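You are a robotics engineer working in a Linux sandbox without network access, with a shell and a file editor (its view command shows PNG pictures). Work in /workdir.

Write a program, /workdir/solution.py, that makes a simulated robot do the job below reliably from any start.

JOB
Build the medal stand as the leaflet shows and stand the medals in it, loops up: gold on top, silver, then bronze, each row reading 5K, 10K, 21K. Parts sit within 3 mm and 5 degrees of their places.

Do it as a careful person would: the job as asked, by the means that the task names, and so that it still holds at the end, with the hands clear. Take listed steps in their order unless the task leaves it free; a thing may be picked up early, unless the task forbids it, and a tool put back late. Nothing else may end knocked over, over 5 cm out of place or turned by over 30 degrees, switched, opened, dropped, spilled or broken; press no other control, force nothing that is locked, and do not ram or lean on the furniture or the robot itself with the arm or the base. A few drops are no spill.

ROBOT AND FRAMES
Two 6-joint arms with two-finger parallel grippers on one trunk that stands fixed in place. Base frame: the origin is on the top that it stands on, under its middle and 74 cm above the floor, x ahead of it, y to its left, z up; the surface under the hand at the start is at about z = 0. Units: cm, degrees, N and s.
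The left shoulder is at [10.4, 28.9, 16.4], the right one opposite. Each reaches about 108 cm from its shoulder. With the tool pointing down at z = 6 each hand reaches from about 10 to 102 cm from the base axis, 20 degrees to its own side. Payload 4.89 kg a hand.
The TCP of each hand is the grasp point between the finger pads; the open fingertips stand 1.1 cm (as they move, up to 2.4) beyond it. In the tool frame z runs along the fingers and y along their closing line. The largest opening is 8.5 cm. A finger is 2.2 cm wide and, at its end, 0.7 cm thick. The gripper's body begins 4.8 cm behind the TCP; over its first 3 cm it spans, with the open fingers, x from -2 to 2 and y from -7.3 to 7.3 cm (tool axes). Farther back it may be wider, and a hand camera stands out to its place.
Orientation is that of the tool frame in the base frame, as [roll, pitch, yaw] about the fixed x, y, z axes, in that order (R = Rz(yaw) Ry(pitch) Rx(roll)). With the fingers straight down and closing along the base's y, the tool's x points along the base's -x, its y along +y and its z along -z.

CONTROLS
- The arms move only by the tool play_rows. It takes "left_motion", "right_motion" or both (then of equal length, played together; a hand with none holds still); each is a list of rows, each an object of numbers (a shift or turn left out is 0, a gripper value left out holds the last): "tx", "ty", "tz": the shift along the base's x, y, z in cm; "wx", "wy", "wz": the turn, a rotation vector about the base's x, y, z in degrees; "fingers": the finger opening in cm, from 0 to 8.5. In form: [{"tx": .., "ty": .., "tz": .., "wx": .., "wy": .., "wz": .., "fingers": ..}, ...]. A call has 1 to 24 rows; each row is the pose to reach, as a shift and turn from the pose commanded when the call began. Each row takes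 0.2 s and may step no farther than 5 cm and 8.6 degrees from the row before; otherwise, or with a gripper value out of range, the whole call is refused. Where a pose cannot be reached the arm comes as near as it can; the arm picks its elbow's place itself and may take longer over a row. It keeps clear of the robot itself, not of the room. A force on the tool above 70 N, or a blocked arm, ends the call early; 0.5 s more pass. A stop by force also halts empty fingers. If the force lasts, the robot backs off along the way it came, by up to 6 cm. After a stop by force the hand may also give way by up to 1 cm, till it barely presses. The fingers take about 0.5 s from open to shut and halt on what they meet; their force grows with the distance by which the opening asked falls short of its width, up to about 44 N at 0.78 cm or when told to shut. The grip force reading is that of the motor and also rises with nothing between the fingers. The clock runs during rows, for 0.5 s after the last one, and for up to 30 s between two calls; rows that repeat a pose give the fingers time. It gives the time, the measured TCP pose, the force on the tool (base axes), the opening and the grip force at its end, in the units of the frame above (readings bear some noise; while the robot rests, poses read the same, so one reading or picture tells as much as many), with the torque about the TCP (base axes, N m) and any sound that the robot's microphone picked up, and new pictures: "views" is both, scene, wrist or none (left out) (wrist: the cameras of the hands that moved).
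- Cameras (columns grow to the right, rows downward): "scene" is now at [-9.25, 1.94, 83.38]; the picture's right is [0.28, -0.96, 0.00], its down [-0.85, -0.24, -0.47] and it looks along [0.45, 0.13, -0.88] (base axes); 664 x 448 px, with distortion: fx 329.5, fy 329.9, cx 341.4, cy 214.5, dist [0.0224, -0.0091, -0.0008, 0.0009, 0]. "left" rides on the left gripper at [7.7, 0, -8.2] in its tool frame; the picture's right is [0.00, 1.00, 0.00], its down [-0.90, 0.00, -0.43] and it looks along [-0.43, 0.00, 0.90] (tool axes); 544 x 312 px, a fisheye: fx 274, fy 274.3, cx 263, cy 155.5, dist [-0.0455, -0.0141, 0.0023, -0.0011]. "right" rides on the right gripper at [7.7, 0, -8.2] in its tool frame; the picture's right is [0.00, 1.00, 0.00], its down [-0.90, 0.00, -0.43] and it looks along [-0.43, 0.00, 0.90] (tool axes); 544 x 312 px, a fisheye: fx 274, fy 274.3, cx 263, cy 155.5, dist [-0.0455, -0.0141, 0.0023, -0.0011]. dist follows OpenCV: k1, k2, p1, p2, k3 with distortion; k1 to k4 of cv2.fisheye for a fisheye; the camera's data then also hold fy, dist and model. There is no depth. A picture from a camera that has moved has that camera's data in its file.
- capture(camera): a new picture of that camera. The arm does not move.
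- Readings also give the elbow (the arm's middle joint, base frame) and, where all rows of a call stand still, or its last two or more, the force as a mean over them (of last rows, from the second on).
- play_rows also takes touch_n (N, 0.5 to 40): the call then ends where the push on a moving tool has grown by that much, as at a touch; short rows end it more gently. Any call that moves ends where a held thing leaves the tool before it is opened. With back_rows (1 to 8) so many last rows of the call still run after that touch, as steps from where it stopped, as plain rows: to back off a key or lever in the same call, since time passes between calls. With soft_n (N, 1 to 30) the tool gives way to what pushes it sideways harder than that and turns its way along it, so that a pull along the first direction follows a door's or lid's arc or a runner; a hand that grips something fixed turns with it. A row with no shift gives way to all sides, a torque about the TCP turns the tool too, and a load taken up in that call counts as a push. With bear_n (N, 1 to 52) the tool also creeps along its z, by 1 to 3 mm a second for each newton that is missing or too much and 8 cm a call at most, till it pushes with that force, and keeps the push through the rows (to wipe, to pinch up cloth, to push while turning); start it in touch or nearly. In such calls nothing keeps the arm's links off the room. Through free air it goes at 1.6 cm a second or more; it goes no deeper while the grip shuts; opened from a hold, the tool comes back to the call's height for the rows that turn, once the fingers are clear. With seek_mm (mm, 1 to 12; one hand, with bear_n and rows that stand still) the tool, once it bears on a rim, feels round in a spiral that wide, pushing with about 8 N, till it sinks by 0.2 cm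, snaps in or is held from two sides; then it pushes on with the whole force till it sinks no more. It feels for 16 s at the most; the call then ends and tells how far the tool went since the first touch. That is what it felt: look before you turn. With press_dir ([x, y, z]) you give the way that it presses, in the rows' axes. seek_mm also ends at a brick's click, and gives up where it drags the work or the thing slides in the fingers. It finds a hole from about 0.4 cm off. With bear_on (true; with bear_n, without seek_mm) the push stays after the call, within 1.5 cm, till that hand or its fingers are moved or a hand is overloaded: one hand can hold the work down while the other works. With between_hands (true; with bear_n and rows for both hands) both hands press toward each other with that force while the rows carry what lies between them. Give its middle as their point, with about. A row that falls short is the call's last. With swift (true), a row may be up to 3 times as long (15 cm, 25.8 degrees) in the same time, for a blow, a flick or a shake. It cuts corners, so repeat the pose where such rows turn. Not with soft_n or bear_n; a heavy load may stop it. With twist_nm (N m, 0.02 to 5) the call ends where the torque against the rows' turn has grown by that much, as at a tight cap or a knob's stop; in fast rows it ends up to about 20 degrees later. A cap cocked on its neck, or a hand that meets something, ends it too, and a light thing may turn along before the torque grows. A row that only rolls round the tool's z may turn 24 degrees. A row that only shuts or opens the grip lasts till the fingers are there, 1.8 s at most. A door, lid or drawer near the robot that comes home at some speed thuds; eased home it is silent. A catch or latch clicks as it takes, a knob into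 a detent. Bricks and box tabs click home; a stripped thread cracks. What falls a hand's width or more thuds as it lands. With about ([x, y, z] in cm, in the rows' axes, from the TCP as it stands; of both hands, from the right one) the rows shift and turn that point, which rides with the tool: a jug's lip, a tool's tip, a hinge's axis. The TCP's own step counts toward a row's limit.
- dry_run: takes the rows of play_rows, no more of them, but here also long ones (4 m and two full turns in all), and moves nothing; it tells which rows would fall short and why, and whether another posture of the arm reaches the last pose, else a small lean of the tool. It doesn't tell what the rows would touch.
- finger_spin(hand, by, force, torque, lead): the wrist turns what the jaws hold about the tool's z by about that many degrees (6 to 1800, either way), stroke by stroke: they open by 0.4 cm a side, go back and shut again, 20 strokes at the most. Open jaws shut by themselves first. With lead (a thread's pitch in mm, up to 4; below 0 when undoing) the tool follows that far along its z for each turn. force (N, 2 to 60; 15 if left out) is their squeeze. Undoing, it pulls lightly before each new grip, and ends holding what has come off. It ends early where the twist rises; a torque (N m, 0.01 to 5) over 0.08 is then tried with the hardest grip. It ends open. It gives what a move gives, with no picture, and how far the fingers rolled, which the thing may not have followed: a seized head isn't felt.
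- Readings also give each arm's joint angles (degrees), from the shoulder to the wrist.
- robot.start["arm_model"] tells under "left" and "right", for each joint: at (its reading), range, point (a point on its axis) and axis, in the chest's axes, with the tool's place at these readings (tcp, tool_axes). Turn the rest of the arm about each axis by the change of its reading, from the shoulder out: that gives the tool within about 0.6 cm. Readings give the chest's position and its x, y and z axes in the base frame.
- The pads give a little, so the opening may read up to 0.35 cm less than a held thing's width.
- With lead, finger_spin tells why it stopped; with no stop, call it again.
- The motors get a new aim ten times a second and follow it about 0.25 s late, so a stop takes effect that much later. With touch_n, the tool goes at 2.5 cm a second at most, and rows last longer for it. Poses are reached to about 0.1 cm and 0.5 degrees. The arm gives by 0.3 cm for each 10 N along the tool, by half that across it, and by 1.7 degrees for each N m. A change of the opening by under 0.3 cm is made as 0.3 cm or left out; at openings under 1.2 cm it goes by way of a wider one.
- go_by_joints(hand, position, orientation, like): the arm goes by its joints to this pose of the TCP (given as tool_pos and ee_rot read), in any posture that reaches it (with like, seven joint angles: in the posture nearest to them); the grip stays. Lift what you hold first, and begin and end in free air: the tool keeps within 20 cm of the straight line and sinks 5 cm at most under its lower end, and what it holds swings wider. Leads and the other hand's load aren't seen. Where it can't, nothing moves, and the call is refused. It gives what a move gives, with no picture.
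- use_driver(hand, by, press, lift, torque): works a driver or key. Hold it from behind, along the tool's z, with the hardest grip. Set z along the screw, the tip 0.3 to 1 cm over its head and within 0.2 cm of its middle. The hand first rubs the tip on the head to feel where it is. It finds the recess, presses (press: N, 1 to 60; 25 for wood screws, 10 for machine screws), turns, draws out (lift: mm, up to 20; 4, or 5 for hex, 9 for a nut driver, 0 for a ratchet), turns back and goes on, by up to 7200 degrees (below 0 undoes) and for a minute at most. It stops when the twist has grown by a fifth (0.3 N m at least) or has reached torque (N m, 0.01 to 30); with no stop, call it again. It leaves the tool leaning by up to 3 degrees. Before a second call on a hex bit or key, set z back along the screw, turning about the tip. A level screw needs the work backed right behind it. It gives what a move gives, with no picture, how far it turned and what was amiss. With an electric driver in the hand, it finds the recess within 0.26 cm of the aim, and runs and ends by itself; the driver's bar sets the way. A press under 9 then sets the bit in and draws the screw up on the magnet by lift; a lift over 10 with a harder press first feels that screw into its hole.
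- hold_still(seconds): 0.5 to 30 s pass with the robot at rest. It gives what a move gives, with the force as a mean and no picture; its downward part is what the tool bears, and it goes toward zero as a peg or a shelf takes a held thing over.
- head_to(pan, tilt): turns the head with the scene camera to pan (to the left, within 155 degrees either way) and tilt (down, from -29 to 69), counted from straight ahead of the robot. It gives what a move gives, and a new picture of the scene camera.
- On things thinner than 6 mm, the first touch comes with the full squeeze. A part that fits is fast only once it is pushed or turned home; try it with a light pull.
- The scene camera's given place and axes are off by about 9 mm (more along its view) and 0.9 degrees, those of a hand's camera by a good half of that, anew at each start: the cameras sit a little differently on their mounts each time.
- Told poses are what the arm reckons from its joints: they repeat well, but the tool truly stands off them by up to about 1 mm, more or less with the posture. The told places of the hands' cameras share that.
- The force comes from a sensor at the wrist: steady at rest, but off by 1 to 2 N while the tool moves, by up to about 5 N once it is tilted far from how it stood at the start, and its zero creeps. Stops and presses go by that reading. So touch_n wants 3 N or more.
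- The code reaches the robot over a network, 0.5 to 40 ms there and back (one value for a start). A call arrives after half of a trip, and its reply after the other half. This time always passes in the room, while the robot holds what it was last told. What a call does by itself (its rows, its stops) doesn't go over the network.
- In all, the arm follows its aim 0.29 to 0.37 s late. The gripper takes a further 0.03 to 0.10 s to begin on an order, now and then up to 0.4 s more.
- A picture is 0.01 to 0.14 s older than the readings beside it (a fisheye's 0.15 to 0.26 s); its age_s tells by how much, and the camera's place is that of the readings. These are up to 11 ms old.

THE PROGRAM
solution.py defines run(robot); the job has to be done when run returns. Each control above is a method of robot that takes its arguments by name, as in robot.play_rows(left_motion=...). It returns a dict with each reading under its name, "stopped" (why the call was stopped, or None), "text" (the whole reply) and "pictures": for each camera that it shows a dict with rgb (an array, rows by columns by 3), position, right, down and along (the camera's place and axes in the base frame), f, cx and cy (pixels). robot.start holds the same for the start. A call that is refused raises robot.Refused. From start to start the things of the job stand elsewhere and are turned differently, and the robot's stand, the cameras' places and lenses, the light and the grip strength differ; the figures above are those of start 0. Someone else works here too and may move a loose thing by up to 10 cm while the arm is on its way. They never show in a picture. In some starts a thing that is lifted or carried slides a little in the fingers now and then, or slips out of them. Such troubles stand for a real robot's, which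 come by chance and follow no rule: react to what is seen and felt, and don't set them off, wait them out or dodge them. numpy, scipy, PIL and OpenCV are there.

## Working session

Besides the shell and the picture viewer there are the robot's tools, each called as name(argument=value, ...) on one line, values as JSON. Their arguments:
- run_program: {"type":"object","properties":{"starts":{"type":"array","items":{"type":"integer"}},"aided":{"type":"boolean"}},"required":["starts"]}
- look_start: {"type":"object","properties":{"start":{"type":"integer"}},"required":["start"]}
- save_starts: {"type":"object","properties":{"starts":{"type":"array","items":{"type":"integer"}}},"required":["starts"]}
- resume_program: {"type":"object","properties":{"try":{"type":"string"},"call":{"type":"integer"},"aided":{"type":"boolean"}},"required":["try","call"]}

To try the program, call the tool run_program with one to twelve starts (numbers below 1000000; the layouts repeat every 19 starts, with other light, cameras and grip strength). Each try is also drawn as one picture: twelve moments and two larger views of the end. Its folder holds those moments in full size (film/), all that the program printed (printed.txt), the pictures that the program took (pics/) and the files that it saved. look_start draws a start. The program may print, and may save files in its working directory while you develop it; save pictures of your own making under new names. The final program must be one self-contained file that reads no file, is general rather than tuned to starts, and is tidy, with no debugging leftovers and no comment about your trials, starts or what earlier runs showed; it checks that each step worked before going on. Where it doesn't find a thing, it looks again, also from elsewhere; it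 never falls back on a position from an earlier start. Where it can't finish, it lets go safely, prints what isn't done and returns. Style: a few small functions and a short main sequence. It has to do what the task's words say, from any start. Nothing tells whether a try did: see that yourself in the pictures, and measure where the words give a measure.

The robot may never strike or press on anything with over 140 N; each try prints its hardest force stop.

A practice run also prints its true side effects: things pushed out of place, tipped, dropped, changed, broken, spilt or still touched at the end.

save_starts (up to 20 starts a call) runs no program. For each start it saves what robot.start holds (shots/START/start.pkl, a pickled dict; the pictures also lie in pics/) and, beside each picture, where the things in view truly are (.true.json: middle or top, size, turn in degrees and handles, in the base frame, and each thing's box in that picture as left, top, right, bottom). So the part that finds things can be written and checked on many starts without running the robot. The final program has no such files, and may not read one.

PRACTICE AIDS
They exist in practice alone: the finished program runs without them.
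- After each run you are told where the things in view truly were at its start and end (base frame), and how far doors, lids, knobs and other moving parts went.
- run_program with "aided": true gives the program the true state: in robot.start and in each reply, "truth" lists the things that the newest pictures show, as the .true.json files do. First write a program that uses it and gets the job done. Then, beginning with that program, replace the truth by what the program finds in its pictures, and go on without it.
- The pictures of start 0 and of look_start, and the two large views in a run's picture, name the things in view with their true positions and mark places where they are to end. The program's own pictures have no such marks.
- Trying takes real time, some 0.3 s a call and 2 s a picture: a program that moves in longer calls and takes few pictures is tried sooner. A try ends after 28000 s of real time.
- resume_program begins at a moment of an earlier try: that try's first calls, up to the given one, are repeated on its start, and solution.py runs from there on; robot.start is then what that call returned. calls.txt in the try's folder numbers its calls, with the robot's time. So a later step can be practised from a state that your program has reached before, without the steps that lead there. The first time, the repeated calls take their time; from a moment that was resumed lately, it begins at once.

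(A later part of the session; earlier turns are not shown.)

run_program(starts=[1007,1008,1009,1010,1011,1012,1013,1014,1015,1016,1017,1018])

```text
start 1007: the program ran to its end; ended at 1605 s after 769 calls; force stops 0; side effects: none; picture: runs/022_start1007/film.png
truly, at the start (base frame, cm): medal stand base middle [25.0, 13.2, 1.0], turned 6.0 degrees; stepped side middle [26.4, 34.8, 6.1], turned -86.0 degrees; stepped side middle [26.7, 29.8, 6.1], turned -86.0 degrees; slotted rail middle [32.0, 43.5, 1.4], turned -2.0 degrees; slotted rail middle [31.5, 48.3, 1.4], turned 0.0 degrees; slotted rail middle [32.2, 58.3, 1.4], turned -6.0 degrees; title plate middle [12.2, -11.5, 2.3], turned -99.0 degrees; round bronze medal middle [22.1, -13.1, 3.5], turned -99.0 degrees; six sided bronze medal middle [26.0, -20.2, 3.4], turned -99.0 degrees; square bronze medal middle [18.1, -6.0, 3.3], turned -99.0 degrees; round silver medal middle [28.0, -7.5, 3.5], turned -99.0 degrees; six sided silver medal middle [16.1, -18.6, 3.4], turned -99.0 degrees; square silver medal middle [23.1, -6.8, 3.3], turned -99.0 degrees; round gold medal middle [17.1, -12.3, 3.5], turned -99.0 degrees; six sided gold medal middle [21.1, -19.4, 3.4], turned -99.0 degrees; square gold medal middle [27.0, -13.9, 3.3], turned -99.0 degrees
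truly, at the end (base frame, cm): medal stand base middle [24.9, 13.3, 1.0], turned 6.0 degrees; stepped side middle [35.7, 15.9, 6.1], turned 5.0 degrees; stepped side middle [13.8, 13.8, 6.1], turned 6.0 degrees; slotted rail middle [24.3, 19.9, 11.1], turned 6.0 degrees; slotted rail middle [24.8, 14.9, 8.1], turned 5.0 degrees; slotted rail middle [25.2, 9.9, 5.1], turned -175.0 degrees; title plate middle [25.8, 4.9, 2.7], turned 5.0 degrees; round bronze medal middle [18.9, 9.3, 7.9], turned 5.0 degrees; six sided bronze medal middle [25.3, 9.9, 7.8], turned 5.0 degrees; square bronze medal middle [31.7, 10.5, 7.7], turned 5.0 degrees; round silver medal middle [18.5, 14.3, 10.9], turned 6.0 degrees; six sided silver medal middle [24.8, 14.9, 10.8], turned 5.0 degrees; square silver medal middle [31.3, 15.5, 10.7], turned 5.0 degrees; round gold medal middle [18.1, 19.2, 13.9], turned 6.0 degrees; six sided gold medal middle [24.4, 19.9, 13.8], turned 5.0 degrees; square gold medal middle [30.7, 20.5, 13.7], turned 5.0 degrees

start 1008: the program ran to its end; ended at 96 s after 60 calls; force stops 0; side effects: none; picture: runs/022_start1008/film.png
truly, at the start (base frame, cm): medal stand base middle [15.3, 17.2, 1.0], turned 0.0 degrees; stepped side middle [24.1, 38.3, 6.1], turned -83.0 degrees; stepped side middle [24.8, 33.4, 6.1], turned -83.0 degrees; slotted rail middle [33.0, 72.4, 1.4], turned -167.0 degrees; slotted rail middle [29.3, 51.3, 1.4], turned 178.0 degrees; slotted rail middle [20.5, 63.1, 1.4], turned 0.0 degrees; title plate middle [9.6, -10.7, 2.3], turned -93.0 degrees; round bronze medal middle [19.6, -11.1, 3.5], turned -93.0 degrees; six sided bronze medal middle [24.3, -17.8, 3.4], turned -93.0 degrees; square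 bronze medal middle [14.9, -4.5, 3.3], turned -93.0 degrees; round silver medal middle [24.9, -5.0, 3.5], turned -93.0 degrees; six sided silver medal middle [14.3, -17.3, 3.4], turned -93.0 degrees; square silver medal middle [19.9, -4.7, 3.3], turned -93.0 degrees; round gold medal middle [14.6, -10.9, 3.5], turned -93.0 degrees; six sided gold medal middle [19.3, -17.5, 3.4], turned -93.0 degrees; square gold medal middle [24.6, -11.4, 3.3], turned -93.0 degrees
truly, at the end (base frame, cm): medal stand base middle [15.3, 17.2, 1.0], turned 0.0 degrees; stepped side middle [24.1, 38.3, 6.1], turned -83.0 degrees; stepped side middle [24.8, 33.4, 6.1], turned -83.0 degrees; slotted rail middle [33.0, 72.4, 1.4], turned -167.0 degrees; slotted rail middle [29.3, 51.3, 1.4], turned 178.0 degrees; slotted rail middle [20.5, 63.1, 1.4], turned 0.0 degrees; title plate middle [9.6, -10.7, 2.3], turned -93.0 degrees; round bronze medal middle [19.6, -11.1, 3.5], turned -93.0 degrees; six sided bronze medal middle [24.3, -17.8, 3.4], turned -93.0 degrees; square bronze medal middle [14.9, -4.5, 3.3], turned -93.0 degrees; round silver medal middle [24.9, -5.0, 3.5], turned -93.0 degrees; six sided silver medal middle [14.3, -17.3, 3.4], turned -93.0 degrees; square silver medal middle [19.9, -4.7, 3.3], turned -93.0 degrees; round gold medal middle [14.6, -10.9, 3.5], turned -93.0 degrees; six sided gold medal middle [19.3, -17.5, 3.4], turned -93.0 degrees; square gold medal middle [24.6, -11.4, 3.3], turned -93.0 degrees
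Stopped: not all things were found. Not in place: all parts.

start 1009: the program ran to its end; ended at 772 s after 413 calls; force stops 0; side effects: none; picture: runs/022_start1009/film.png
truly, at the start (base frame, cm): medal stand base middle [25.8, 10.5, 1.0], turned -85.0 degrees; stepped side middle [31.0, 35.8, 6.1], turned -91.0 degrees; stepped side middle [30.9, 30.8, 6.1], turned -91.0 degrees; slotted rail middle [33.7, 41.4, 1.4], turned 0.0 degrees; slotted rail middle [44.0, 47.8, 1.4], turned 8.0 degrees; slotted rail middle [28.5, 60.3, 1.4], turned -168.0 degrees; title plate middle [28.0, -19.5, 2.3], turned -93.0 degrees; round bronze medal middle [38.0, -20.0, 3.5], turned -93.0 degrees; six sided bronze medal middle [42.7, -26.6, 3.4], turned -93.0 degrees; square bronze medal middle [33.3, -13.3, 3.3], turned -93.0 degrees; round silver medal middle [43.3, -13.8, 3.5], turned -93.0 degrees; six sided silver medal middle [32.7, -26.1, 3.4], turned -93.0 degrees; square silver medal middle [38.3, -13.6, 3.3], turned -93.0 degrees; round gold medal middle [33.0, -19.7, 3.5], turned -93.0 degrees; six sided gold medal middle [37.7, -26.4, 3.4], turned -93.0 degrees; square gold medal middle [43.0, -20.2, 3.3], turned -93.0 degrees
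truly, at the end (base frame, cm): medal stand base middle [26.0, 10.5, 1.0], turned -85.0 degrees; stepped side middle [28.3, -0.4, 6.1], turned -85.0 degrees; stepped side middle [26.5, 21.6, 6.1], turned -85.0 degrees; slotted rail middle [32.4, 11.0, 11.1], turned -85.0 degrees; slotted rail middle [22.5, 10.2, 5.1], turned -85.0 degrees; slotted rail middle [27.4, 10.6, 8.1], turned 95.0 degrees; title plate middle [17.5, 9.8, 2.7], turned -85.0 degrees; round bronze medal middle [21.9, 16.6, 7.9], turned -85.0 degrees; six sided bronze medal middle [22.5, 10.1, 7.8], turned -86.0 degrees; square bronze medal middle [23.0, 3.7, 7.7], turned -85.0 degrees; round silver medal middle [26.9, 17.0, 10.9], turned -86.0 degrees; six sided silver medal middle [27.4, 10.5, 10.8], turned -85.0 degrees; square silver medal middle [28.0, 4.2, 10.7], turned -85.0 degrees; round gold medal middle [31.9, 17.3, 13.9], turned -85.0 degrees; six sided gold medal middle [32.4, 11.0, 13.8], turned -85.0 degrees; square gold medal middle [32.9, 4.6, 13.7], turned -85.0 degrees

start 1010: the program ran to its end; ended at 912 s after 445 calls; force stops 0; side effects: none; picture: runs/022_start1010/film.png
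truly, at the start (base frame, cm): medal stand base middle [30.6, -7.0, 1.0], turned -179.0 degrees; stepped side middle [28.1, 17.0, 6.1], turned -88.0 degrees; stepped side middle [28.3, 12.0, 6.1], turned -88.0 degrees; slotted rail middle [44.4, 44.3, 1.4], turned -153.0 degrees; slotted rail middle [50.1, 33.8, 1.4], turned 2.0 degrees; slotted rail middle [44.6, 26.5, 1.4], turned 4.0 degrees; title plate middle [21.8, -43.4, 2.3], turned -81.0 degrees; round bronze medal middle [31.7, -41.9, 3.5], turned -81.0 degrees; six sided bronze medal middle [37.6, -47.5, 3.4], turned -81.0 degrees; square bronze medal middle [25.8, -36.3, 3.3], turned -81.0 degrees; round silver medal middle [35.7, -34.8, 3.5], turned -81.0 degrees; six sided silver medal middle [27.7, -49.0, 3.4], turned -81.0 degrees; square silver medal middle [30.8, -35.6, 3.3], turned -81.0 degrees; round gold medal middle [26.8, -42.7, 3.5], turned -81.0 degrees; six sided gold medal middle [32.7, -48.3, 3.4], turned -81.0 degrees; square gold medal middle [36.7, -41.2, 3.3], turned -81.0 degrees
truly, at the end (base frame, cm): medal stand base middle [30.6, -7.1, 1.0], turned -180.0 degrees; stepped side middle [41.7, -8.6, 6.1], turned -180.0 degrees; stepped side middle [19.7, -8.7, 6.1], turned -180.0 degrees; slotted rail middle [30.7, -8.6, 8.1], turned 0.0 degrees; slotted rail middle [30.6, -3.6, 5.1], turned -180.0 degrees; slotted rail middle [30.7, -13.6, 11.1], turned -180.0 degrees; title plate middle [30.7, 1.4, 2.7], turned -180.0 degrees; round bronze medal middle [37.1, -3.5, 7.9], turned 180.0 degrees; six sided bronze medal middle [30.6, -3.6, 7.8], turned -180.0 degrees; square bronze medal middle [24.2, -3.6, 7.7], turned -180.0 degrees; round silver medal middle [37.0, -8.7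, 10.9], turned -180.0 degrees; six sided silver medal middle [30.7, -8.7, 10.8], turned -180.0 degrees; square silver medal middle [24.3, -8.7, 10.7], turned -180.0 degrees; round gold medal middle [37.1, -13.6, 13.9], turned -180.0 degrees; six sided gold medal middle [30.8, -13.6, 13.8], turned -180.0 degrees; square gold medal middle [24.4, -13.6, 13.7], turned -180.0 degrees

start 1011: the program ran to its end; ended at 1016 s after 513 calls; force stops 0; side effects: none; picture: runs/022_start1011/film.png
truly, at the start (base frame, cm): medal stand base middle [32.4, 2.4, 1.0], turned 174.0 degrees; stepped side middle [28.7, 25.4, 6.1], turned -84.0 degrees; stepped side middle [29.2, 20.4, 6.1], turned -84.0 degrees; slotted rail middle [32.0, 33.2, 1.4], turned -4.0 degrees; slotted rail middle [36.7, 38.5, 1.4], turned -1.0 degrees; slotted rail middle [27.7, 53.3, 1.4], turned -9.0 degrees; title plate middle [24.3, -25.2, 2.3], turned -109.0 degrees; round bronze medal middle [33.8, -28.4, 3.5], turned -109.0 degrees; six sided bronze medal middle [36.5, -36.0, 3.4], turned -109.0 degrees; square bronze medal middle [31.1, -20.7, 3.3], turned -109.0 degrees; round silver medal middle [40.6, -23.9, 3.5], turned -109.0 degrees; six sided silver medal middle [27.0, -32.8, 3.4], turned -109.0 degrees; square silver medal middle [35.8, -22.3, 3.3], turned -109.0 degrees; round gold medal middle [29.0, -26.8, 3.5], turned -109.0 degrees; six sided gold medal middle [31.7, -34.4, 3.4], turned -109.0 degrees; square gold medal middle [38.5, -30.0, 3.3], turned -109.0 degrees
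truly, at the end (base frame, cm): medal stand base middle [32.4, 2.3, 1.0], turned 174.0 degrees; stepped side middle [43.2, -0.3, 6.1], turned 174.0 degrees; stepped side middle [21.4, 2.0, 6.1], turned 174.0 degrees; slotted rail middle [31.8, -4.1, 11.1], turned -6.0 degrees; slotted rail middle [32.8, 5.8, 5.1], turned 174.0 degrees; slotted rail middle [32.2, 0.8, 8.1], turned -6.0 degrees; title plate middle [33.3, 10.8, 2.7], turned 174.0 degrees; round bronze medal middle [39.1, 5.2, 7.9], turned 174.0 degrees; six sided bronze medal middle [32.8, 5.9, 7.8], turned 174.0 degrees; square bronze medal middle [26.4, 6.5, 7.7], turned 174.0 degrees; round silver medal middle [38.5, 0.2, 10.9], turned 174.0 degrees; six sided silver medal middle [32.3, 1.0, 10.8], turned 174.0 degrees; square silver medal middle [25.9, 1.5, 10.7], turned 175.0 degrees; round gold medal middle [38.1, -4.8, 13.9], turned 174.0 degrees; six sided gold medal middle [31.8, -4.1, 13.8], turned 174.0 degrees; square gold medal middle [25.4, -3.4, 13.7], turned 174.0 degrees

start 1012: the program ran to its end; ended at 1073 s after 535 calls; force stops 0; side effects: none; picture: runs/022_start1012/film.png
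truly, at the start (base frame, cm): medal stand base middle [18.8, 17.1, 1.0], turned -4.0 degrees; stepped side middle [29.5, 44.5, 6.1], turned -87.0 degrees; stepped side middle [29.8, 39.5, 6.1], turned -87.0 degrees; slotted rail middle [35.0, 51.4, 1.4], turned 0.0 degrees; slotted rail middle [44.9, 56.7, 1.4], turned 3.0 degrees; slotted rail middle [51.3, 66.4, 1.4], turned 177.0 degrees; title plate middle [26.4, -8.5, 2.3], turned -112.0 degrees; round bronze medal middle [35.7, -12.2, 3.5], turned -112.0 degrees; six sided bronze medal middle [37.9, -20.0, 3.4], turned -112.0 degrees; square bronze medal middle [33.5, -4.4, 3.3], turned -112.0 degrees; round silver medal middle [42.7, -8.2, 3.5], turned -112.0 degrees; six sided silver medal middle [28.7, -16.3, 3.4], turned -112.0 degrees; square silver medal middle [38.1, -6.3, 3.3], turned -112.0 degrees; round gold medal middle [31.1, -10.3, 3.5], turned -112.0 degrees; six sided gold medal middle [33.3, -18.1, 3.4], turned -112.0 degrees; square gold medal middle [40.3, -14.1, 3.3], turned -112.0 degrees
truly, at the end (base frame, cm): medal stand base middle [18.8, 17.2, 1.0], turned -4.0 degrees; stepped side middle [29.9, 18.0, 6.1], turned -4.0 degrees; stepped side middle [7.9, 19.5, 6.1], turned -4.0 degrees; slotted rail middle [19.3, 23.7, 11.1], turned -4.0 degrees; slotted rail middle [18.8, 18.7, 8.1], turned -4.0 degrees; slotted rail middle [18.5, 13.8, 5.1], turned -4.0 degrees; title plate middle [18.3, 8.8, 2.7], turned -4.0 degrees; round bronze medal middle [12.1, 14.2, 7.9], turned -4.0 degrees; six sided bronze medal middle [18.7, 13.7, 7.8], turned -3.0 degrees; square bronze medal middle [24.9, 13.2, 7.7], turned -4.0 degrees; round silver medal middle [12.6, 19.1, 10.9], turned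 -4.0 degrees; six sided silver medal middle [18.8, 18.8, 10.8], turned -4.0 degrees; square silver medal middle [25.3, 18.2, 10.7], turned -4.0 degrees; round gold medal middle [12.9, 24.2, 13.9], turned -4.0 degrees; six sided gold medal middle [19.3, 23.7, 13.8], turned -4.0 degrees; square gold medal middle [25.6, 23.3, 13.7], turned -3.0 degrees

start 1013: the program ran to its end; ended at 853 s after 450 calls; force stops 0; side effects: none; picture: runs/022_start1013/film.png
truly, at the start (base frame, cm): medal stand base middle [22.4, -3.2, 1.0], turned 10.0 degrees; stepped side middle [28.4, 20.0, 6.1], turned -90.0 degrees; stepped side middle [28.4, 15.0, 6.1], turned -90.0 degrees; slotted rail middle [29.9, 27.2, 1.4], turned 4.0 degrees; slotted rail middle [32.1, 32.9, 1.4], turned -3.0 degrees; slotted rail middle [33.5, 44.2, 1.4], turned -30.0 degrees; title plate middle [26.9, -29.0, 2.3], turned -88.0 degrees; round bronze medal middle [36.9, -28.7, 3.5], turned -88.0 degrees; six sided bronze medal middle [42.1, -34.9, 3.4], turned -88.0 degrees; square bronze medal middle [31.7, -22.4, 3.3], turned -88.0 degrees; round silver medal middle [41.7, -22.1, 3.5], turned -88.0 degrees; six sided silver medal middle [32.1, -35.2, 3.4], turned -88.0 degrees; square silver medal middle [36.7, -22.3, 3.3], turned -88.0 degrees; round gold medal middle [31.9, -28.8, 3.5], turned -88.0 degrees; six sided gold medal middle [37.1, -35.1, 3.4], turned -88.0 degrees; square gold medal middle [41.9, -28.5, 3.3], turned -88.0 degrees
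truly, at the end (base frame, cm): medal stand base middle [22.4, -3.1, 1.0], turned 10.0 degrees; stepped side middle [33.0, 0.2, 6.1], turned 10.0 degrees; stepped side middle [11.3, -3.5, 6.1], turned 10.0 degrees; slotted rail middle [22.1, -1.7, 8.1], turned 10.0 degrees; slotted rail middle [23.0, -6.6, 5.1], turned -170.0 degrees; slotted rail middle [21.3, 3.3, 11.1], turned 10.0 degrees; title plate middle [23.9, -11.5, 2.7], turned 10.0 degrees; round bronze medal middle [16.6, -7.7, 7.9], turned 10.0 degrees; six sided bronze medal middle [22.9, -6.5, 7.8], turned 10.0 degrees; square bronze medal middle [29.3, -5.4, 7.7], turned 10.0 degrees; round silver medal middle [15.8, -2.8, 10.9], turned 10.0 degrees; six sided silver medal middle [22.1, -1.7, 10.8], turned 10.0 degrees; square silver medal middle [28.5, -0.6, 10.7], turned 10.0 degrees; round gold medal middle [15.0, 2.3, 13.9], turned 10.0 degrees; six sided gold medal middle [21.3, 3.3, 13.8], turned 10.0 degrees; square gold medal middle [27.6, 4.4, 13.7], turned 10.0 degrees

start 1014: the program ran to its end; ended at 782 s after 416 calls; force stops 0; side effects: none; picture: runs/022_start1014/film.png
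truly, at the start (base frame, cm): medal stand base middle [25.3, 8.7, 1.0], turned -172.0 degrees; stepped side middle [36.2, 33.2, 6.1], turned -67.0 degrees; stepped side middle [38.1, 28.6, 6.1], turned -67.0 degrees; slotted rail middle [33.0, 65.7, 1.4], turned 2.0 degrees; slotted rail middle [40.4, 46.1, 1.4], turned -14.0 degrees; slotted rail middle [41.6, 55.4, 1.4], turned 2.0 degrees; title plate middle [14.1, -17.8, 2.3], turned -94.0 degrees; round bronze medal middle [24.1, -18.4, 3.5], turned -94.0 degrees; six sided bronze medal middle [28.7, -25.1, 3.4], turned -94.0 degrees; square bronze medal middle [19.5, -11.7, 3.3], turned -94.0 degrees; round silver medal middle [29.5, -12.3, 3.5], turned -94.0 degrees; six sided silver medal middle [18.7, -24.5, 3.4], turned -94.0 degrees; square silver medal middle [24.5, -12.0, 3.3], turned -94.0 degrees; round gold medal middle [19.1, -18.1, 3.5], turned -94.0 degrees; six sided gold medal middle [23.7, -24.8, 3.4], turned -94.0 degrees; square gold medal middle [29.1, -18.7, 3.3], turned -94.0 degrees
truly, at the end (base frame, cm): medal stand base middle [25.4, 8.6, 1.0], turned -172.0 degrees; stepped side middle [36.5, 8.7, 6.1], turned -172.0 degrees; stepped side middle [14.7, 5.6, 6.1], turned -172.0 degrees; slotted rail middle [24.9, 12.1, 5.1], turned -172.0 degrees; slotted rail middle [26.4, 2.2, 11.1], turned 8.0 degrees; slotted rail middle [25.6, 7.2, 8.1], turned -172.0 degrees; title plate middle [24.2, 17.1, 2.7], turned -172.0 degrees; round bronze medal middle [31.3, 13.1, 7.9], turned -172.0 degrees; six sided bronze medal middle [24.9, 12.0, 7.8], turned -172.0 degrees; square bronze medal middle [18.5, 11.2, 7.7], turned -172.0 degrees; round silver medal middle [32.0, 8.0, 10.9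], turned -172.0 degrees; six sided silver medal middle [25.7, 7.2, 10.8], turned -172.0 degrees; square silver medal middle [19.4, 6.3, 10.7], turned -172.0 degrees; round gold medal middle [32.7, 3.1, 13.9], turned -172.0 degrees; six sided gold medal middle [26.4, 2.2, 13.8], turned -172.0 degrees; square gold medal middle [20.1, 1.3, 13.7], turned -172.0 degrees

start 1015: the program ran to its end; ended at 842 s after 442 calls; force stops 0; side effects: none; picture: runs/022_start1015/film.png
truly, at the start (base frame, cm): medal stand base middle [32.2, 3.1, 1.0], turned -174.0 degrees; stepped side middle [35.0, 26.4, 6.1], turned -95.0 degrees; stepped side middle [34.5, 21.4, 6.1], turned -95.0 degrees; slotted rail middle [39.9, 32.7, 1.4], turned -1.0 degrees; slotted rail middle [34.5, 43.0, 1.4], turned 6.0 degrees; slotted rail middle [39.7, 55.5, 1.4], turned -177.0 degrees; title plate middle [24.2, -28.9, 2.3], turned -117.0 degrees; round bronze medal middle [33.2, -33.4, 3.5], turned -117.0 degrees; six sided bronze medal middle [34.7, -41.3, 3.4], turned -117.0 degrees; square bronze medal middle [31.6, -25.4, 3.3], turned -117.0 degrees; round silver medal middle [40.5, -29.9, 3.5], turned -117.0 degrees; six sided silver medal middle [25.8, -36.8, 3.4], turned -117.0 degrees; square silver medal middle [36.0, -27.7, 3.3], turned -117.0 degrees; round gold medal middle [28.7, -31.1, 3.5], turned -117.0 degrees; six sided gold medal middle [30.3, -39.1, 3.4], turned -117.0 degrees; square gold medal middle [37.6, -35.6, 3.3], turned -117.0 degrees
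truly, at the end (base frame, cm): medal stand base middle [32.2, 3.0, 1.0], turned -174.0 degrees; stepped side middle [43.3, 2.7, 6.1], turned -174.0 degrees; stepped side middle [21.5, 0.3, 6.1], turned -174.0 degrees; slotted rail middle [32.9, -3.5, 11.1], turned -173.0 degrees; slotted rail middle [32.4, 1.5, 8.1], turned -174.0 degrees; slotted rail middle [31.9, 6.5, 5.1], turned 6.0 degrees; title plate middle [31.4, 11.4, 2.7], turned -174.0 degrees; round bronze medal middle [38.2, 7.2, 7.9], turned -174.0 degrees; six sided bronze medal middle [31.8, 6.5, 7.8], turned -174.0 degrees; square bronze medal middle [25.5, 5.8, 7.7], turned -174.0 degrees; round silver medal middle [38.8, 2.3, 10.9], turned -174.0 degrees; six sided silver medal middle [32.3, 1.5, 10.8], turned -173.0 degrees; square silver medal middle [26.0, 0.8, 10.7], turned -174.0 degrees; round gold medal middle [39.3, -2.8, 13.9], turned -174.0 degrees; six sided gold medal middle [32.9, -3.4, 13.8], turned -174.0 degrees; square gold medal middle [26.5, -4.2, 13.7], turned -174.0 degrees

start 1016: the program ran to its end; ended at 849 s after 438 calls; force stops 0; side effects: none; picture: runs/022_start1016/film.png
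truly, at the start (base frame, cm): medal stand base middle [22.9, -6.2, 1.0], turned -6.0 degrees; stepped side middle [22.5, 21.4, 6.1], turned -52.0 degrees; stepped side middle [25.6, 17.4, 6.1], turned -52.0 degrees; slotted rail middle [39.9, 32.4, 1.4], turned 3.0 degrees; slotted rail middle [35.3, 38.8, 1.4], turned -2.0 degrees; slotted rail middle [32.3, 48.5, 1.4], turned -167.0 degrees; title plate middle [19.9, -30.0, 2.3], turned -94.0 degrees; round bronze medal middle [29.9, -30.7, 3.5], turned -94.0 degrees; six sided bronze medal middle [34.4, -37.4, 3.4], turned -94.0 degrees; square bronze medal middle [25.3, -23.9, 3.3], turned -94.0 degrees; round silver medal middle [35.3, -24.6, 3.5], turned -94.0 degrees; six sided silver medal middle [24.5, -36.7, 3.4], turned -94.0 degrees; square silver medal middle [30.3, -24.3, 3.3], turned -94.0 degrees; round gold medal middle [24.9, -30.3, 3.5], turned -94.0 degrees; six sided gold medal middle [29.5, -37.0, 3.4], turned -94.0 degrees; square gold medal middle [34.9, -31.0, 3.3], turned -94.0 degrees
truly, at the end (base frame, cm): medal stand base middle [22.9, -6.0, 1.0], turned -6.0 degrees; stepped side middle [34.0, -5.6, 6.1], turned -6.0 degrees; stepped side middle [12.1, -3.5, 6.1], turned -6.0 degrees; slotted rail middle [22.6, -9.5, 5.1], turned -6.0 degrees; slotted rail middle [23.5, 0.4, 11.1], turned 174.0 degrees; slotted rail middle [23.0, -4.6, 8.1], turned 175.0 degrees; title plate middle [22.1, -14.5, 2.7], turned -6.0 degrees; round bronze medal middle [16.2, -8.8, 7.9], turned -6.0 degrees; six sided bronze medal middle [22.5, -9.6, 7.8], turned -6.0 degrees; square bronze medal middle [28.9, -10.1, 7.7], turned -6.0 degrees; round silver medal middle [16.7, -4.0, 10.9], turned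 -5.0 degrees; six sided silver medal middle [23.1, -4.6, 10.8], turned -6.0 degrees; square silver medal middle [29.4, -5.2, 10.7], turned -5.0 degrees; round gold medal middle [17.2, 1.0, 13.9], turned -6.0 degrees; six sided gold medal middle [23.5, 0.4, 13.8], turned -6.0 degrees; square gold medal middle [29.8, -0.3, 13.7], turned -6.0 degrees

start 1017: the program ran to its end; ended at 889 s after 452 calls; force stops 0; side effects: none; picture: runs/022_start1017/film.png
truly, at the start (base frame, cm): medal stand base middle [28.9, 10.3, 1.0], turned 17.0 degrees; stepped side middle [37.9, 36.8, 6.1], turned -92.0 degrees; stepped side middle [37.7, 31.8, 6.1], turned -92.0 degrees; slotted rail middle [39.7, 42.9, 1.4], turned 1.0 degrees; slotted rail middle [36.4, 49.0, 1.4], turned 3.0 degrees; slotted rail middle [28.6, 57.7, 1.4], turned 0.0 degrees; title plate middle [21.8, -22.1, 2.3], turned -68.0 degrees; round bronze medal middle [31.0, -18.3, 3.5], turned -68.0 degrees; six sided bronze medal middle [38.1, -22.4, 3.4], turned -68.0 degrees; square bronze medal middle [24.0, -14.3, 3.3], turned -68.0 degrees; round silver medal middle [33.3, -10.5, 3.5], turned -68.0 degrees; six sided silver medal middle [28.8, -26.1, 3.4], turned -68.0 degrees; square silver medal middle [28.6, -12.4, 3.3], turned -68.0 degrees; round gold medal middle [26.4, -20.2, 3.5], turned -68.0 degrees; six sided gold medal middle [33.4, -24.3, 3.4], turned -68.0 degrees; square gold medal middle [35.7, -16.4, 3.3], turned -68.0 degrees
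truly, at the end (base frame, cm): medal stand base middle [28.2, 10.3, 1.0], turned 17.0 degrees; stepped side middle [38.2, 15.0, 6.1], turned 17.0 degrees; stepped side middle [17.2, 8.5, 6.1], turned 17.0 degrees; slotted rail middle [26.2, 16.5, 11.1], turned 17.0 degrees; slotted rail middle [27.7, 11.7, 8.1], turned 17.0 degrees; slotted rail middle [29.2, 6.9, 5.1], turned 17.0 degrees; title plate middle [30.7, 2.2, 2.7], turned 17.0 degrees; round bronze medal middle [23.1, 5.1, 7.9], turned 17.0 degrees; six sided bronze medal middle [29.2, 7.0, 7.8], turned 17.0 degrees; square bronze medal middle [35.3, 8.8, 7.7], turned 17.0 degrees; round silver medal middle [21.7, 9.9, 10.9], turned 17.0 degrees; six sided silver medal middle [27.6, 11.7, 10.8], turned 17.0 degrees; square silver medal middle [33.8, 13.6, 10.7], turned 17.0 degrees; round gold medal middle [20.1, 14.6, 13.9], turned 17.0 degrees; six sided gold medal middle [26.3, 16.5, 13.8], turned 17.0 degrees; square gold medal middle [32.4, 18.4, 13.7], turned 17.0 degrees

start 1018: the program ran to its end; ended at 776 s after 417 calls; force stops 0; side effects: none; picture: runs/022_start1018/film.png
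truly, at the start (base frame, cm): medal stand base middle [35.8, 8.0, 1.0], turned -92.0 degrees; stepped side middle [44.4, 33.7, 6.1], turned -97.0 degrees; stepped side middle [43.8, 28.7, 6.1], turned -97.0 degrees; slotted rail middle [44.2, 42.1, 1.4], turned 171.0 degrees; slotted rail middle [44.0, 51.7, 1.4], turned -12.0 degrees; slotted rail middle [30.9, 63.7, 1.4], turned -169.0 degrees; title plate middle [15.7, -19.0, 2.3], turned -90.0 degrees; round bronze medal middle [25.7, -18.9, 3.5], turned -90.0 degrees; six sided bronze medal middle [30.7, -25.3, 3.4], turned -90.0 degrees; square bronze medal middle [20.6, -12.6, 3.3], turned -90.0 degrees; round silver medal middle [30.6, -12.5, 3.5], turned -90.0 degrees; six sided silver medal middle [20.7, -25.4, 3.4], turned -90.0 degrees; square silver medal middle [25.6, -12.5, 3.3], turned -90.0 degrees; round gold medal middle [20.7, -19.0, 3.5], turned -90.0 degrees; six sided gold medal middle [25.7, -25.3, 3.4], turned -90.0 degrees; square gold medal middle [30.7, -18.9, 3.3], turned -90.0 degrees
truly, at the end (base frame, cm): medal stand base middle [35.9, 8.0, 1.0], turned -92.0 degrees; stepped side middle [37.7, 19.0, 6.1], turned -92.0 degrees; stepped side middle [37.0, -3.0, 6.1], turned -92.0 degrees; slotted rail middle [42.3, 7.9, 11.1], turned -92.0 degrees; slotted rail middle [37.3, 7.9, 8.1], turned 88.0 degrees; slotted rail middle [32.3, 8.1, 5.1], turned 88.0 degrees; title plate middle [27.4, 8.2, 2.7], turned -92.0 degrees; round bronze medal middle [32.5, 14.5, 7.9], turned -92.0 degrees; six sided bronze medal middle [32.5, 8.0, 7.8], turned -92.0 degrees; square bronze medal middle [32.2, 1.6, 7.7], turned -91.0 degrees; round silver medal middle [37.5, 14.3, 10.9], turned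 -92.0 degrees; six sided silver medal middle [37.3, 7.9, 10.8], turned -92.0 degrees; square silver medal middle [37.1, 1.5, 10.7], turned -92.0 degrees; round gold medal middle [42.5, 14.2, 13.9], turned -91.0 degrees; six sided gold medal middle [42.3, 7.8, 13.8], turned -92.0 degrees; square gold medal middle [42.1, 1.4, 13.7], turned -92.0 degrees
```

```bash
cd /workdir && ls && ls runs | tail -15 && cat src/5_find.py
```

```text
cases
dev
old
pics
plan19.txt
plan_r.txt
runs
shots
solution.py
src
start0
021_start6
021_start8
021_start9
022_start1007
022_start1008
022_start1009
022_start1010
022_start1011
022_start1012
022_start1013
022_start1014
022_start1015
022_start1016
022_start1017
022_start1018


# ---------------------------------------------------------------- finding

TINTS = {'walnut': ((-0.85, 0.26, 0.18), (0.35, 0.07, 0.08)), 'oak': ((-0.45, 0.22, 0.37), (0.3, 0.06, 0.09)),
         'teak': ((-1, 0.35, 0.42), (0.5, 0.08, 0.13)), 'grey': ((-1.1, -0.04, -0.09), (0.45, 0.07, 0.08)),
         'print': ((-0.9, 0.25, 0.3), (0.5, 0.13, 0.2))}


def likeness(shot, points, colour):
    if colour == 'green':
        return map_coordinates(shot.green, shot.project(points).T[::-1], order=1)
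    mean, spread = TINTS[colour]
    return np.exp(-(((shot.tints(points) - mean) / spread) ** 2).sum(1) / 2)


def colour_map(shots, colour, z):
    """How well the table's places, at a height, show a colour in the shots."""
    points = flat_grid(z)
    weights = np.array([shot.sees(points) / norm(points - shot.T[:3, 3], axis=1) ** 2 for shot in shots])
    votes = weights * [likeness(shot, points, colour) for shot in shots]
    return np.float32(votes.sum(0) / (weights.sum(0) + 2e-5)).reshape(TABLE.shape[:2])


def candidates(shape, shots, yaws=np.arange(0, 360, 3)):
    """Places on the table where the colours suit a shape, the best first."""
    maps = {key: colour_map(shots, *key) for key in {(patch[0], patch[5]) for patch in shape.patches}}
    span, scores = np.arange(-42, 43) * GRID, []
    for yaw in yaws:
        u, v = np.moveaxis(np.stack(np.meshgrid(span, span, indexing='ij'), -1) @ flat(0, 0, 0, yaw)[:2, :2], -1, 0)
        kernels = dict.fromkeys(maps, 0)
        for colour, x, y, length, width, z, weight in shape.patches:
            inside = np.clip(np.minimum(length / 2 - abs(u - x), width / 2 - abs(v - y)) / GRID + 0.5, 0, 1)
            kernels[colour, z] += weight * inside / inside.sum()
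        scores.append(sum(cv2.filter2D(maps[key], -1, np.float32(kernels[key]), borderType=cv2.BORDER_CONSTANT)
                          for key in maps))
    score, turn = np.max(scores, 0).ravel(), yaws[np.argmax(scores, 0)].ravel()
    while score.max() > 0.03:
        T = flat(*flat_grid(0)[score.argmax()], turn[score.argmax()])
        yield T
        x, y, _ = np.abs(apply(inv(T), flat_grid(0)).T)
        score[(x < shape.length * 0.7) & (y < shape.thickness * 0.7)] = 0


def fit_best(thing, places, shots, things, **options):
    """Fits a thing from each of some places, and leaves it where it matches best."""
    tried, arm, mount = [], shots[0].arm, shots[0].arm.mount
    for thing.place in places:
        arm.mount = mount
        tried.append((fit(thing, shots, things, **options), thing.place, arm.mount))
    match, thing.place, arm.mount = max(tried, key=lambda result: result[0])
    return match


def turns(T, count):
    return [T @ flat(0, 0, 0, yaw) for yaw in np.arange(count) * 360 / count]


def locate(cell, thing, shots, within=np.inf):
    """Finds a thing that stands on the table, within some distance of where it was; tells how well it matches."""
    count = {RAIL: 1, MEDAL_RACK: 4}.get(thing.shape, 2)
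    taken = cell.boxes(thing, *(t for t in cell.things if t.shape is LEAFLET))
    before, best = thing.place, (0, thing.place)
    for T in itertools.islice(candidates(thing.shape, shots), 5):
        if norm((T - before)[:3, 3]) < within and box_gap(moved_balls(T, np.array([(0, 0, 1, 0.5)])), taken) > 0:
            match = fit_best(thing, turns(T, count), shots, cell.things, reach=9)
            best = max(best, (match, thing.place), key=lambda result: result[0])
            if match > 0.65:
                break
    thing.place = best[1]
    print(' locate', thing.name, round(best[0], 2), thing.place[:2, 3].round(1))  #D
    return best[0]


def centre_camera(arm, shots):
    """Shifts the camera on its mount till the two fingers mirror each other in its pictures."""
    across, reach = np.arange(-150, 151) * 0.02, np.arange(75)
    pads = np.array([(1.1, y, z) for z in fingertips(arm.width) - np.arange(0.5, 3.3, 0.2) for y in across])
    shade = np.median([np.log(shot.colours(apply(shot.tool, pads)).sum(1)) for shot in shots], 0)
    shade = shade.reshape(-1, len(across))
    middle = min(range(90, 211), key=lambda i: np.abs(shade[:, i + reach] - shade[:, i - reach]).mean())
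    arm.mount = flat(0, -across[middle]) @ arm.mount


def look_over(cell, arm, base, shift):
    """Pictures of the table by one hand; closer ones of the base tell how its camera sits."""
    cell.things = [Thing('unseen', Shape(oblong(40, 27), 150), flat(60, 0))]
    cell.use(arm)
    shots = [cell.shoot(arm) for x, y in ((30, 55), (30, 25), (52, 10), (30, -5))
             if cell.go(arm, flat(x + shift, shift - arm.inward * y, 48) @ pose(turn=15 * Y) @ DOWN, 1.2)]
    place = next(candidates(BASE, shots), None) if shots else None
    if place is None:
        return []
    cell.things = [base]
    joints = arm.joints(flat(*place[:2, 3], 26) @ DOWN)
    shots += [cell.shoot(arm) for spin in (120, 0, -120) if cell.go(arm, arm.body(np.r_[joints[:5], spin])[0])]
    centre_camera(arm, shots)
    match = fit_best(base, turns(place, 2), shots, cell.things, reach=20, mount_leeway=MOUNT)
    print('base', len(shots), round(match, 2))  #D
    return shots if match > 0.8 else []


def survey(cell, kit):
    """Finds the things on the table, looking again from elsewhere as long as one is missing."""
    for shift in (0, 4, -4):
        by_hand = [look_over(cell, arm, kit.base, shift) for arm in cell.arms[::-1]]
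        shots = sum(by_hand, [])
        if all(by_hand):
            cell.walls[1] = max(69, kit.base.T[1, 3] + 70)
            cell.things = [kit.base] + [Thing('leaflet', LEAFLET, T) for T in
                                        itertools.islice(candidates(LEAFLET, shots, np.arange(-60, 61, 3)), 1)]
            for thing in [kit.side_rack, kit.medal_rack] + kit.rails:
                cell.things += [t for t in kit.all if t.rests_on(thing)]
                if locate(cell, thing, shots) < 0.6:
                    break
            else:
                return
    raise Trouble('not all things were found')


def find_moved(cell, thing):
    """Finds afresh a thing on the table that may have been moved; tells whether it was."""
    place, spot = thing.place, thing.middle
    for first in (0, 90, 45):
        shots = cell.views(spot, 14, 42, (first, first + 180))
        if shots and locate(cell, thing, shots, 22) > 0.5:
            return norm(thing.middle - spot) > 0.4
        thing.place = place
    raise Astray(f'the {thing.name} was not found again')


SEATED = (0.03, 0.1, 0.03, 0.3, 0.1, 0.5)


def look_at(cell, shot, thing):
    """Measures afresh a thing that should be in view, and what it rests on; tells whether that is still there."""
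    root, before = thing.root, thing.root.place
    root.place = flat(*root.T[:2, 3], 0, yaw_of(root.T))
    match = fit(root, [shot], cell.things)
    print('  look', root.name, round(match, 2), (root.place - before)[:3, 3].round(2))  #D
    if match < 0.42 or norm((root.place - before)[:3, 3]) > 1:
        root.place = before
        return False
    if thing is not root and thing.shape is RAIL:
        fit(thing, [shot], cell.things, SEATED, 3)
    return True


# ---------------------------------------------------------------- reading medals

METALS = {'gold': (0.25, 1.3), 'silver': (-0.03, -0.04), 'bronze': (0.54, 0.68)}
GLYPHS = {'0': [(0, 76), (-26, 55), (-26, -55), (2, -76), (28, -55), (28, 55), (0, 76)],
          '1': [(-26, 52), (2, 71), (0, -75)],
          '2': [(-37, 37), (0, 76), (33, 41), (-33, -73), (33, -69)],
          '5': [(34, 74), (-22, 74), (-25, 12), (11, 31), (29, 0), (23, -55), (0, -72), (-32, -38)],
          'K': [(0, 72), (0, -70), (0, -21), (54, 74), (24, 15), (55, -78)]}
DISC = np.float32(norm(np.mgrid[-22:23, -22:23], axis=0) < 21.5)
FACE_DOTS, TEXT_DOTS = np.argwhere(DISC[::2, ::2]).T * 2, np.mgrid[11:30, 7:38].reshape(2, -1)


def lettering(text, places):
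    """A picture, a millimetre to the pixel, of glyphs at these places within a ring."""
    page = cv2.circle(np.zeros((450, 450), np.float32), (225, 225), 189, 1, 8)
    for glyph, x in zip(text, places):
        cv2.polylines(page, [np.int32(GLYPHS[glyph]) * (1, -1) + (225 + x, 225)], False, 1, 22)
    return cv2.GaussianBlur(cv2.resize(page, (45, 45), interpolation=cv2.INTER_AREA), (0, 0), 0.9)


PRINTS = {MEDALS[race]: lettering(race, places)
          for race, places in zip(MEDALS, ((-49, 24), (-89, -17, 57), (-78, 8, 60)))}
TITLE_STROKES = [[(23, 31), (23, 18), (28, 29), (34, 18), (34, 31)], [(40, 18), (43, 25), (47, 18), (43, 25), (43, 31)],
                 [(57, 31), (57, 18), (63, 20), (60, 25), (65, 31)], [(68, 31), (72, 18), (77, 31)],
                 [(88, 19), (83, 19), (81, 25), (83, 30), (88, 30)], [(100, 18), (95, 18), (95, 31), (100, 31)],
                 [(110, 19), (106, 19), (106, 23), (111, 26), (111, 30), (106, 31)]]
TITLE = cv2.GaussianBlur(
    cv2.polylines(np.pad(np.ones((35, 111)), 12), list(map(np.int32, TITLE_STROKES)), False, 0, 2), (0, 0), 1.2)
PLATE_DOTS, TITLE_DOTS = np.argwhere(TITLE >= 0)[::13].T, np.mgrid[16:34:2, 19:116].reshape(2, -1)[:, ::2]


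def hub(shape):
    """The middle of a shape, leaving out a medal's loop."""
    return (shape.height - 0.7 * (shape in PRINTS)) / 2 * Z


def face_points(shape, poses, shot, dots):
    """For a thin part at each of some poses: where dots of its print lie on the near face, and whether that shows."""
    eye = inv(poses) @ shot.T[:, 3]
    side, (up, left) = np.sign(eye[:, 1:2]), (np.c_[list(PRINTS.get(shape, TITLE).shape)] // 2 - dots) / 10
    own = np.stack(np.broadcast_arrays(side * left, 0.2 * side, up), -1) + hub(shape)
    return apply_each(poses, own), np.abs(eye[:, 1]) > 0.25 * norm(eye[:, :3], axis=1)


def print_match(shape, poses, shot, dots=FACE_DOTS):
    """How well a shot shows the print of a medal, or of the title plate, at each of some poses, up to 1."""
    points, shows = face_points(shape, poses, shot, dots)
    pixels = np.float32(shot.project(points.reshape(-1, 3))).reshape(len(poses), -1, 2)
    seen = cv2.remap(shot.green if shape is PLATE else shot.ink, pixels, None, cv2.INTER_LINEAR)
    page = PRINTS.get(shape, TITLE)[tuple(dots)]
    return shows * (seen * (page - page.mean())).mean(1) / np.sqrt(page.var() * (seen.var(1) + 0.0004))


def metal_gaps(shape, T, shots):
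    """How far the colour of a medal's face is from that of each metal."""
    tints = [shot.tints(face_points(shape, T[None], shot, TEXT_DOTS)[0][0]) for shot in shots]
    return norm((np.median(np.vstack(tints), 0)[1:] - list(METALS.values())) * (1, 0.4), axis=1)


def jiggled(poses, pivot, spread):
    """The poses, each shifted and turned about a pivot at random, in its own axes."""
    steps, moves = RANDOM.normal(size=(len(poses), 6)) * spread, np.tile(np.eye(4), (len(poses), 1, 1))
    moves[:, :3, :3] = Rotation.from_rotvec(steps[:, 3:], degrees=True).as_matrix()
    moves[:, :3, 3] = steps[:, :3] + pivot - moves[:, :3, :3] @ pivot
    return poses @ moves


def climb(score, poses, pivot, spread, rounds=14):
    """The best score, and its pose, that ever smaller random steps from the best of some poses lead to."""
    for turn in range(rounds):
        poses = poses[np.argsort(-score(poses))[:20]]
        poses = np.r_[poses, jiggled(np.resize(poses, (240, 4, 4)), pivot, np.multiply(spread, 0.85 ** turn))]
    scores = score(poses)
    return scores.max(), poses[scores.argmax()]


def read_medals(cell, kit):
    """Tells each medal's metal by its colour and its race by its print."""
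    rack, kinds = kit.medal_rack, list(itertools.product(METALS, MEDALS))
    for turn in (0, 15, -15):
        shots = cell.views(apply(rack.T, (2.5, 0, 3)), 19, 19, yaw_of(rack.T) + turn + np.array([180, 0]))
        if not shots or fit_best(rack, turns(rack.T, 2), shots, cell.things) < 0.4:
            find_moved(cell, rack)
            continue
        near = np.array([flat(x, 0, z) for x in np.linspace(-0.3, 0.3, 9) for z in np.linspace(-0.3, 0.3, 9)])
        races = np.array([[max(print_match(shape, t.T @ near, shot, TEXT_DOTS).max() for shot in shots)
                           for shape in PRINTS] for t in kit.medals])
        metals = np.array([metal_gaps(t.shape, t.T, shots) for t in kit.medals])
        chosen = linear_sum_assignment(np.repeat(metals, 3, 1) - np.tile(races, 3))[1]
        print('medals', len(shots), chosen, races[range(9), chosen % 3].round(2), (races.argmax(1) == chosen % 3).all())  #D
        if races[range(9), chosen % 3].min() > 0.55:
            for thing, kind in zip(kit.medals, chosen):
                thing.name, thing.shape = '%s %s medal' % kinds[kind], MEDALS[kinds[kind][1]]
            return
    raise Trouble('the medals could not be told apart')
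```

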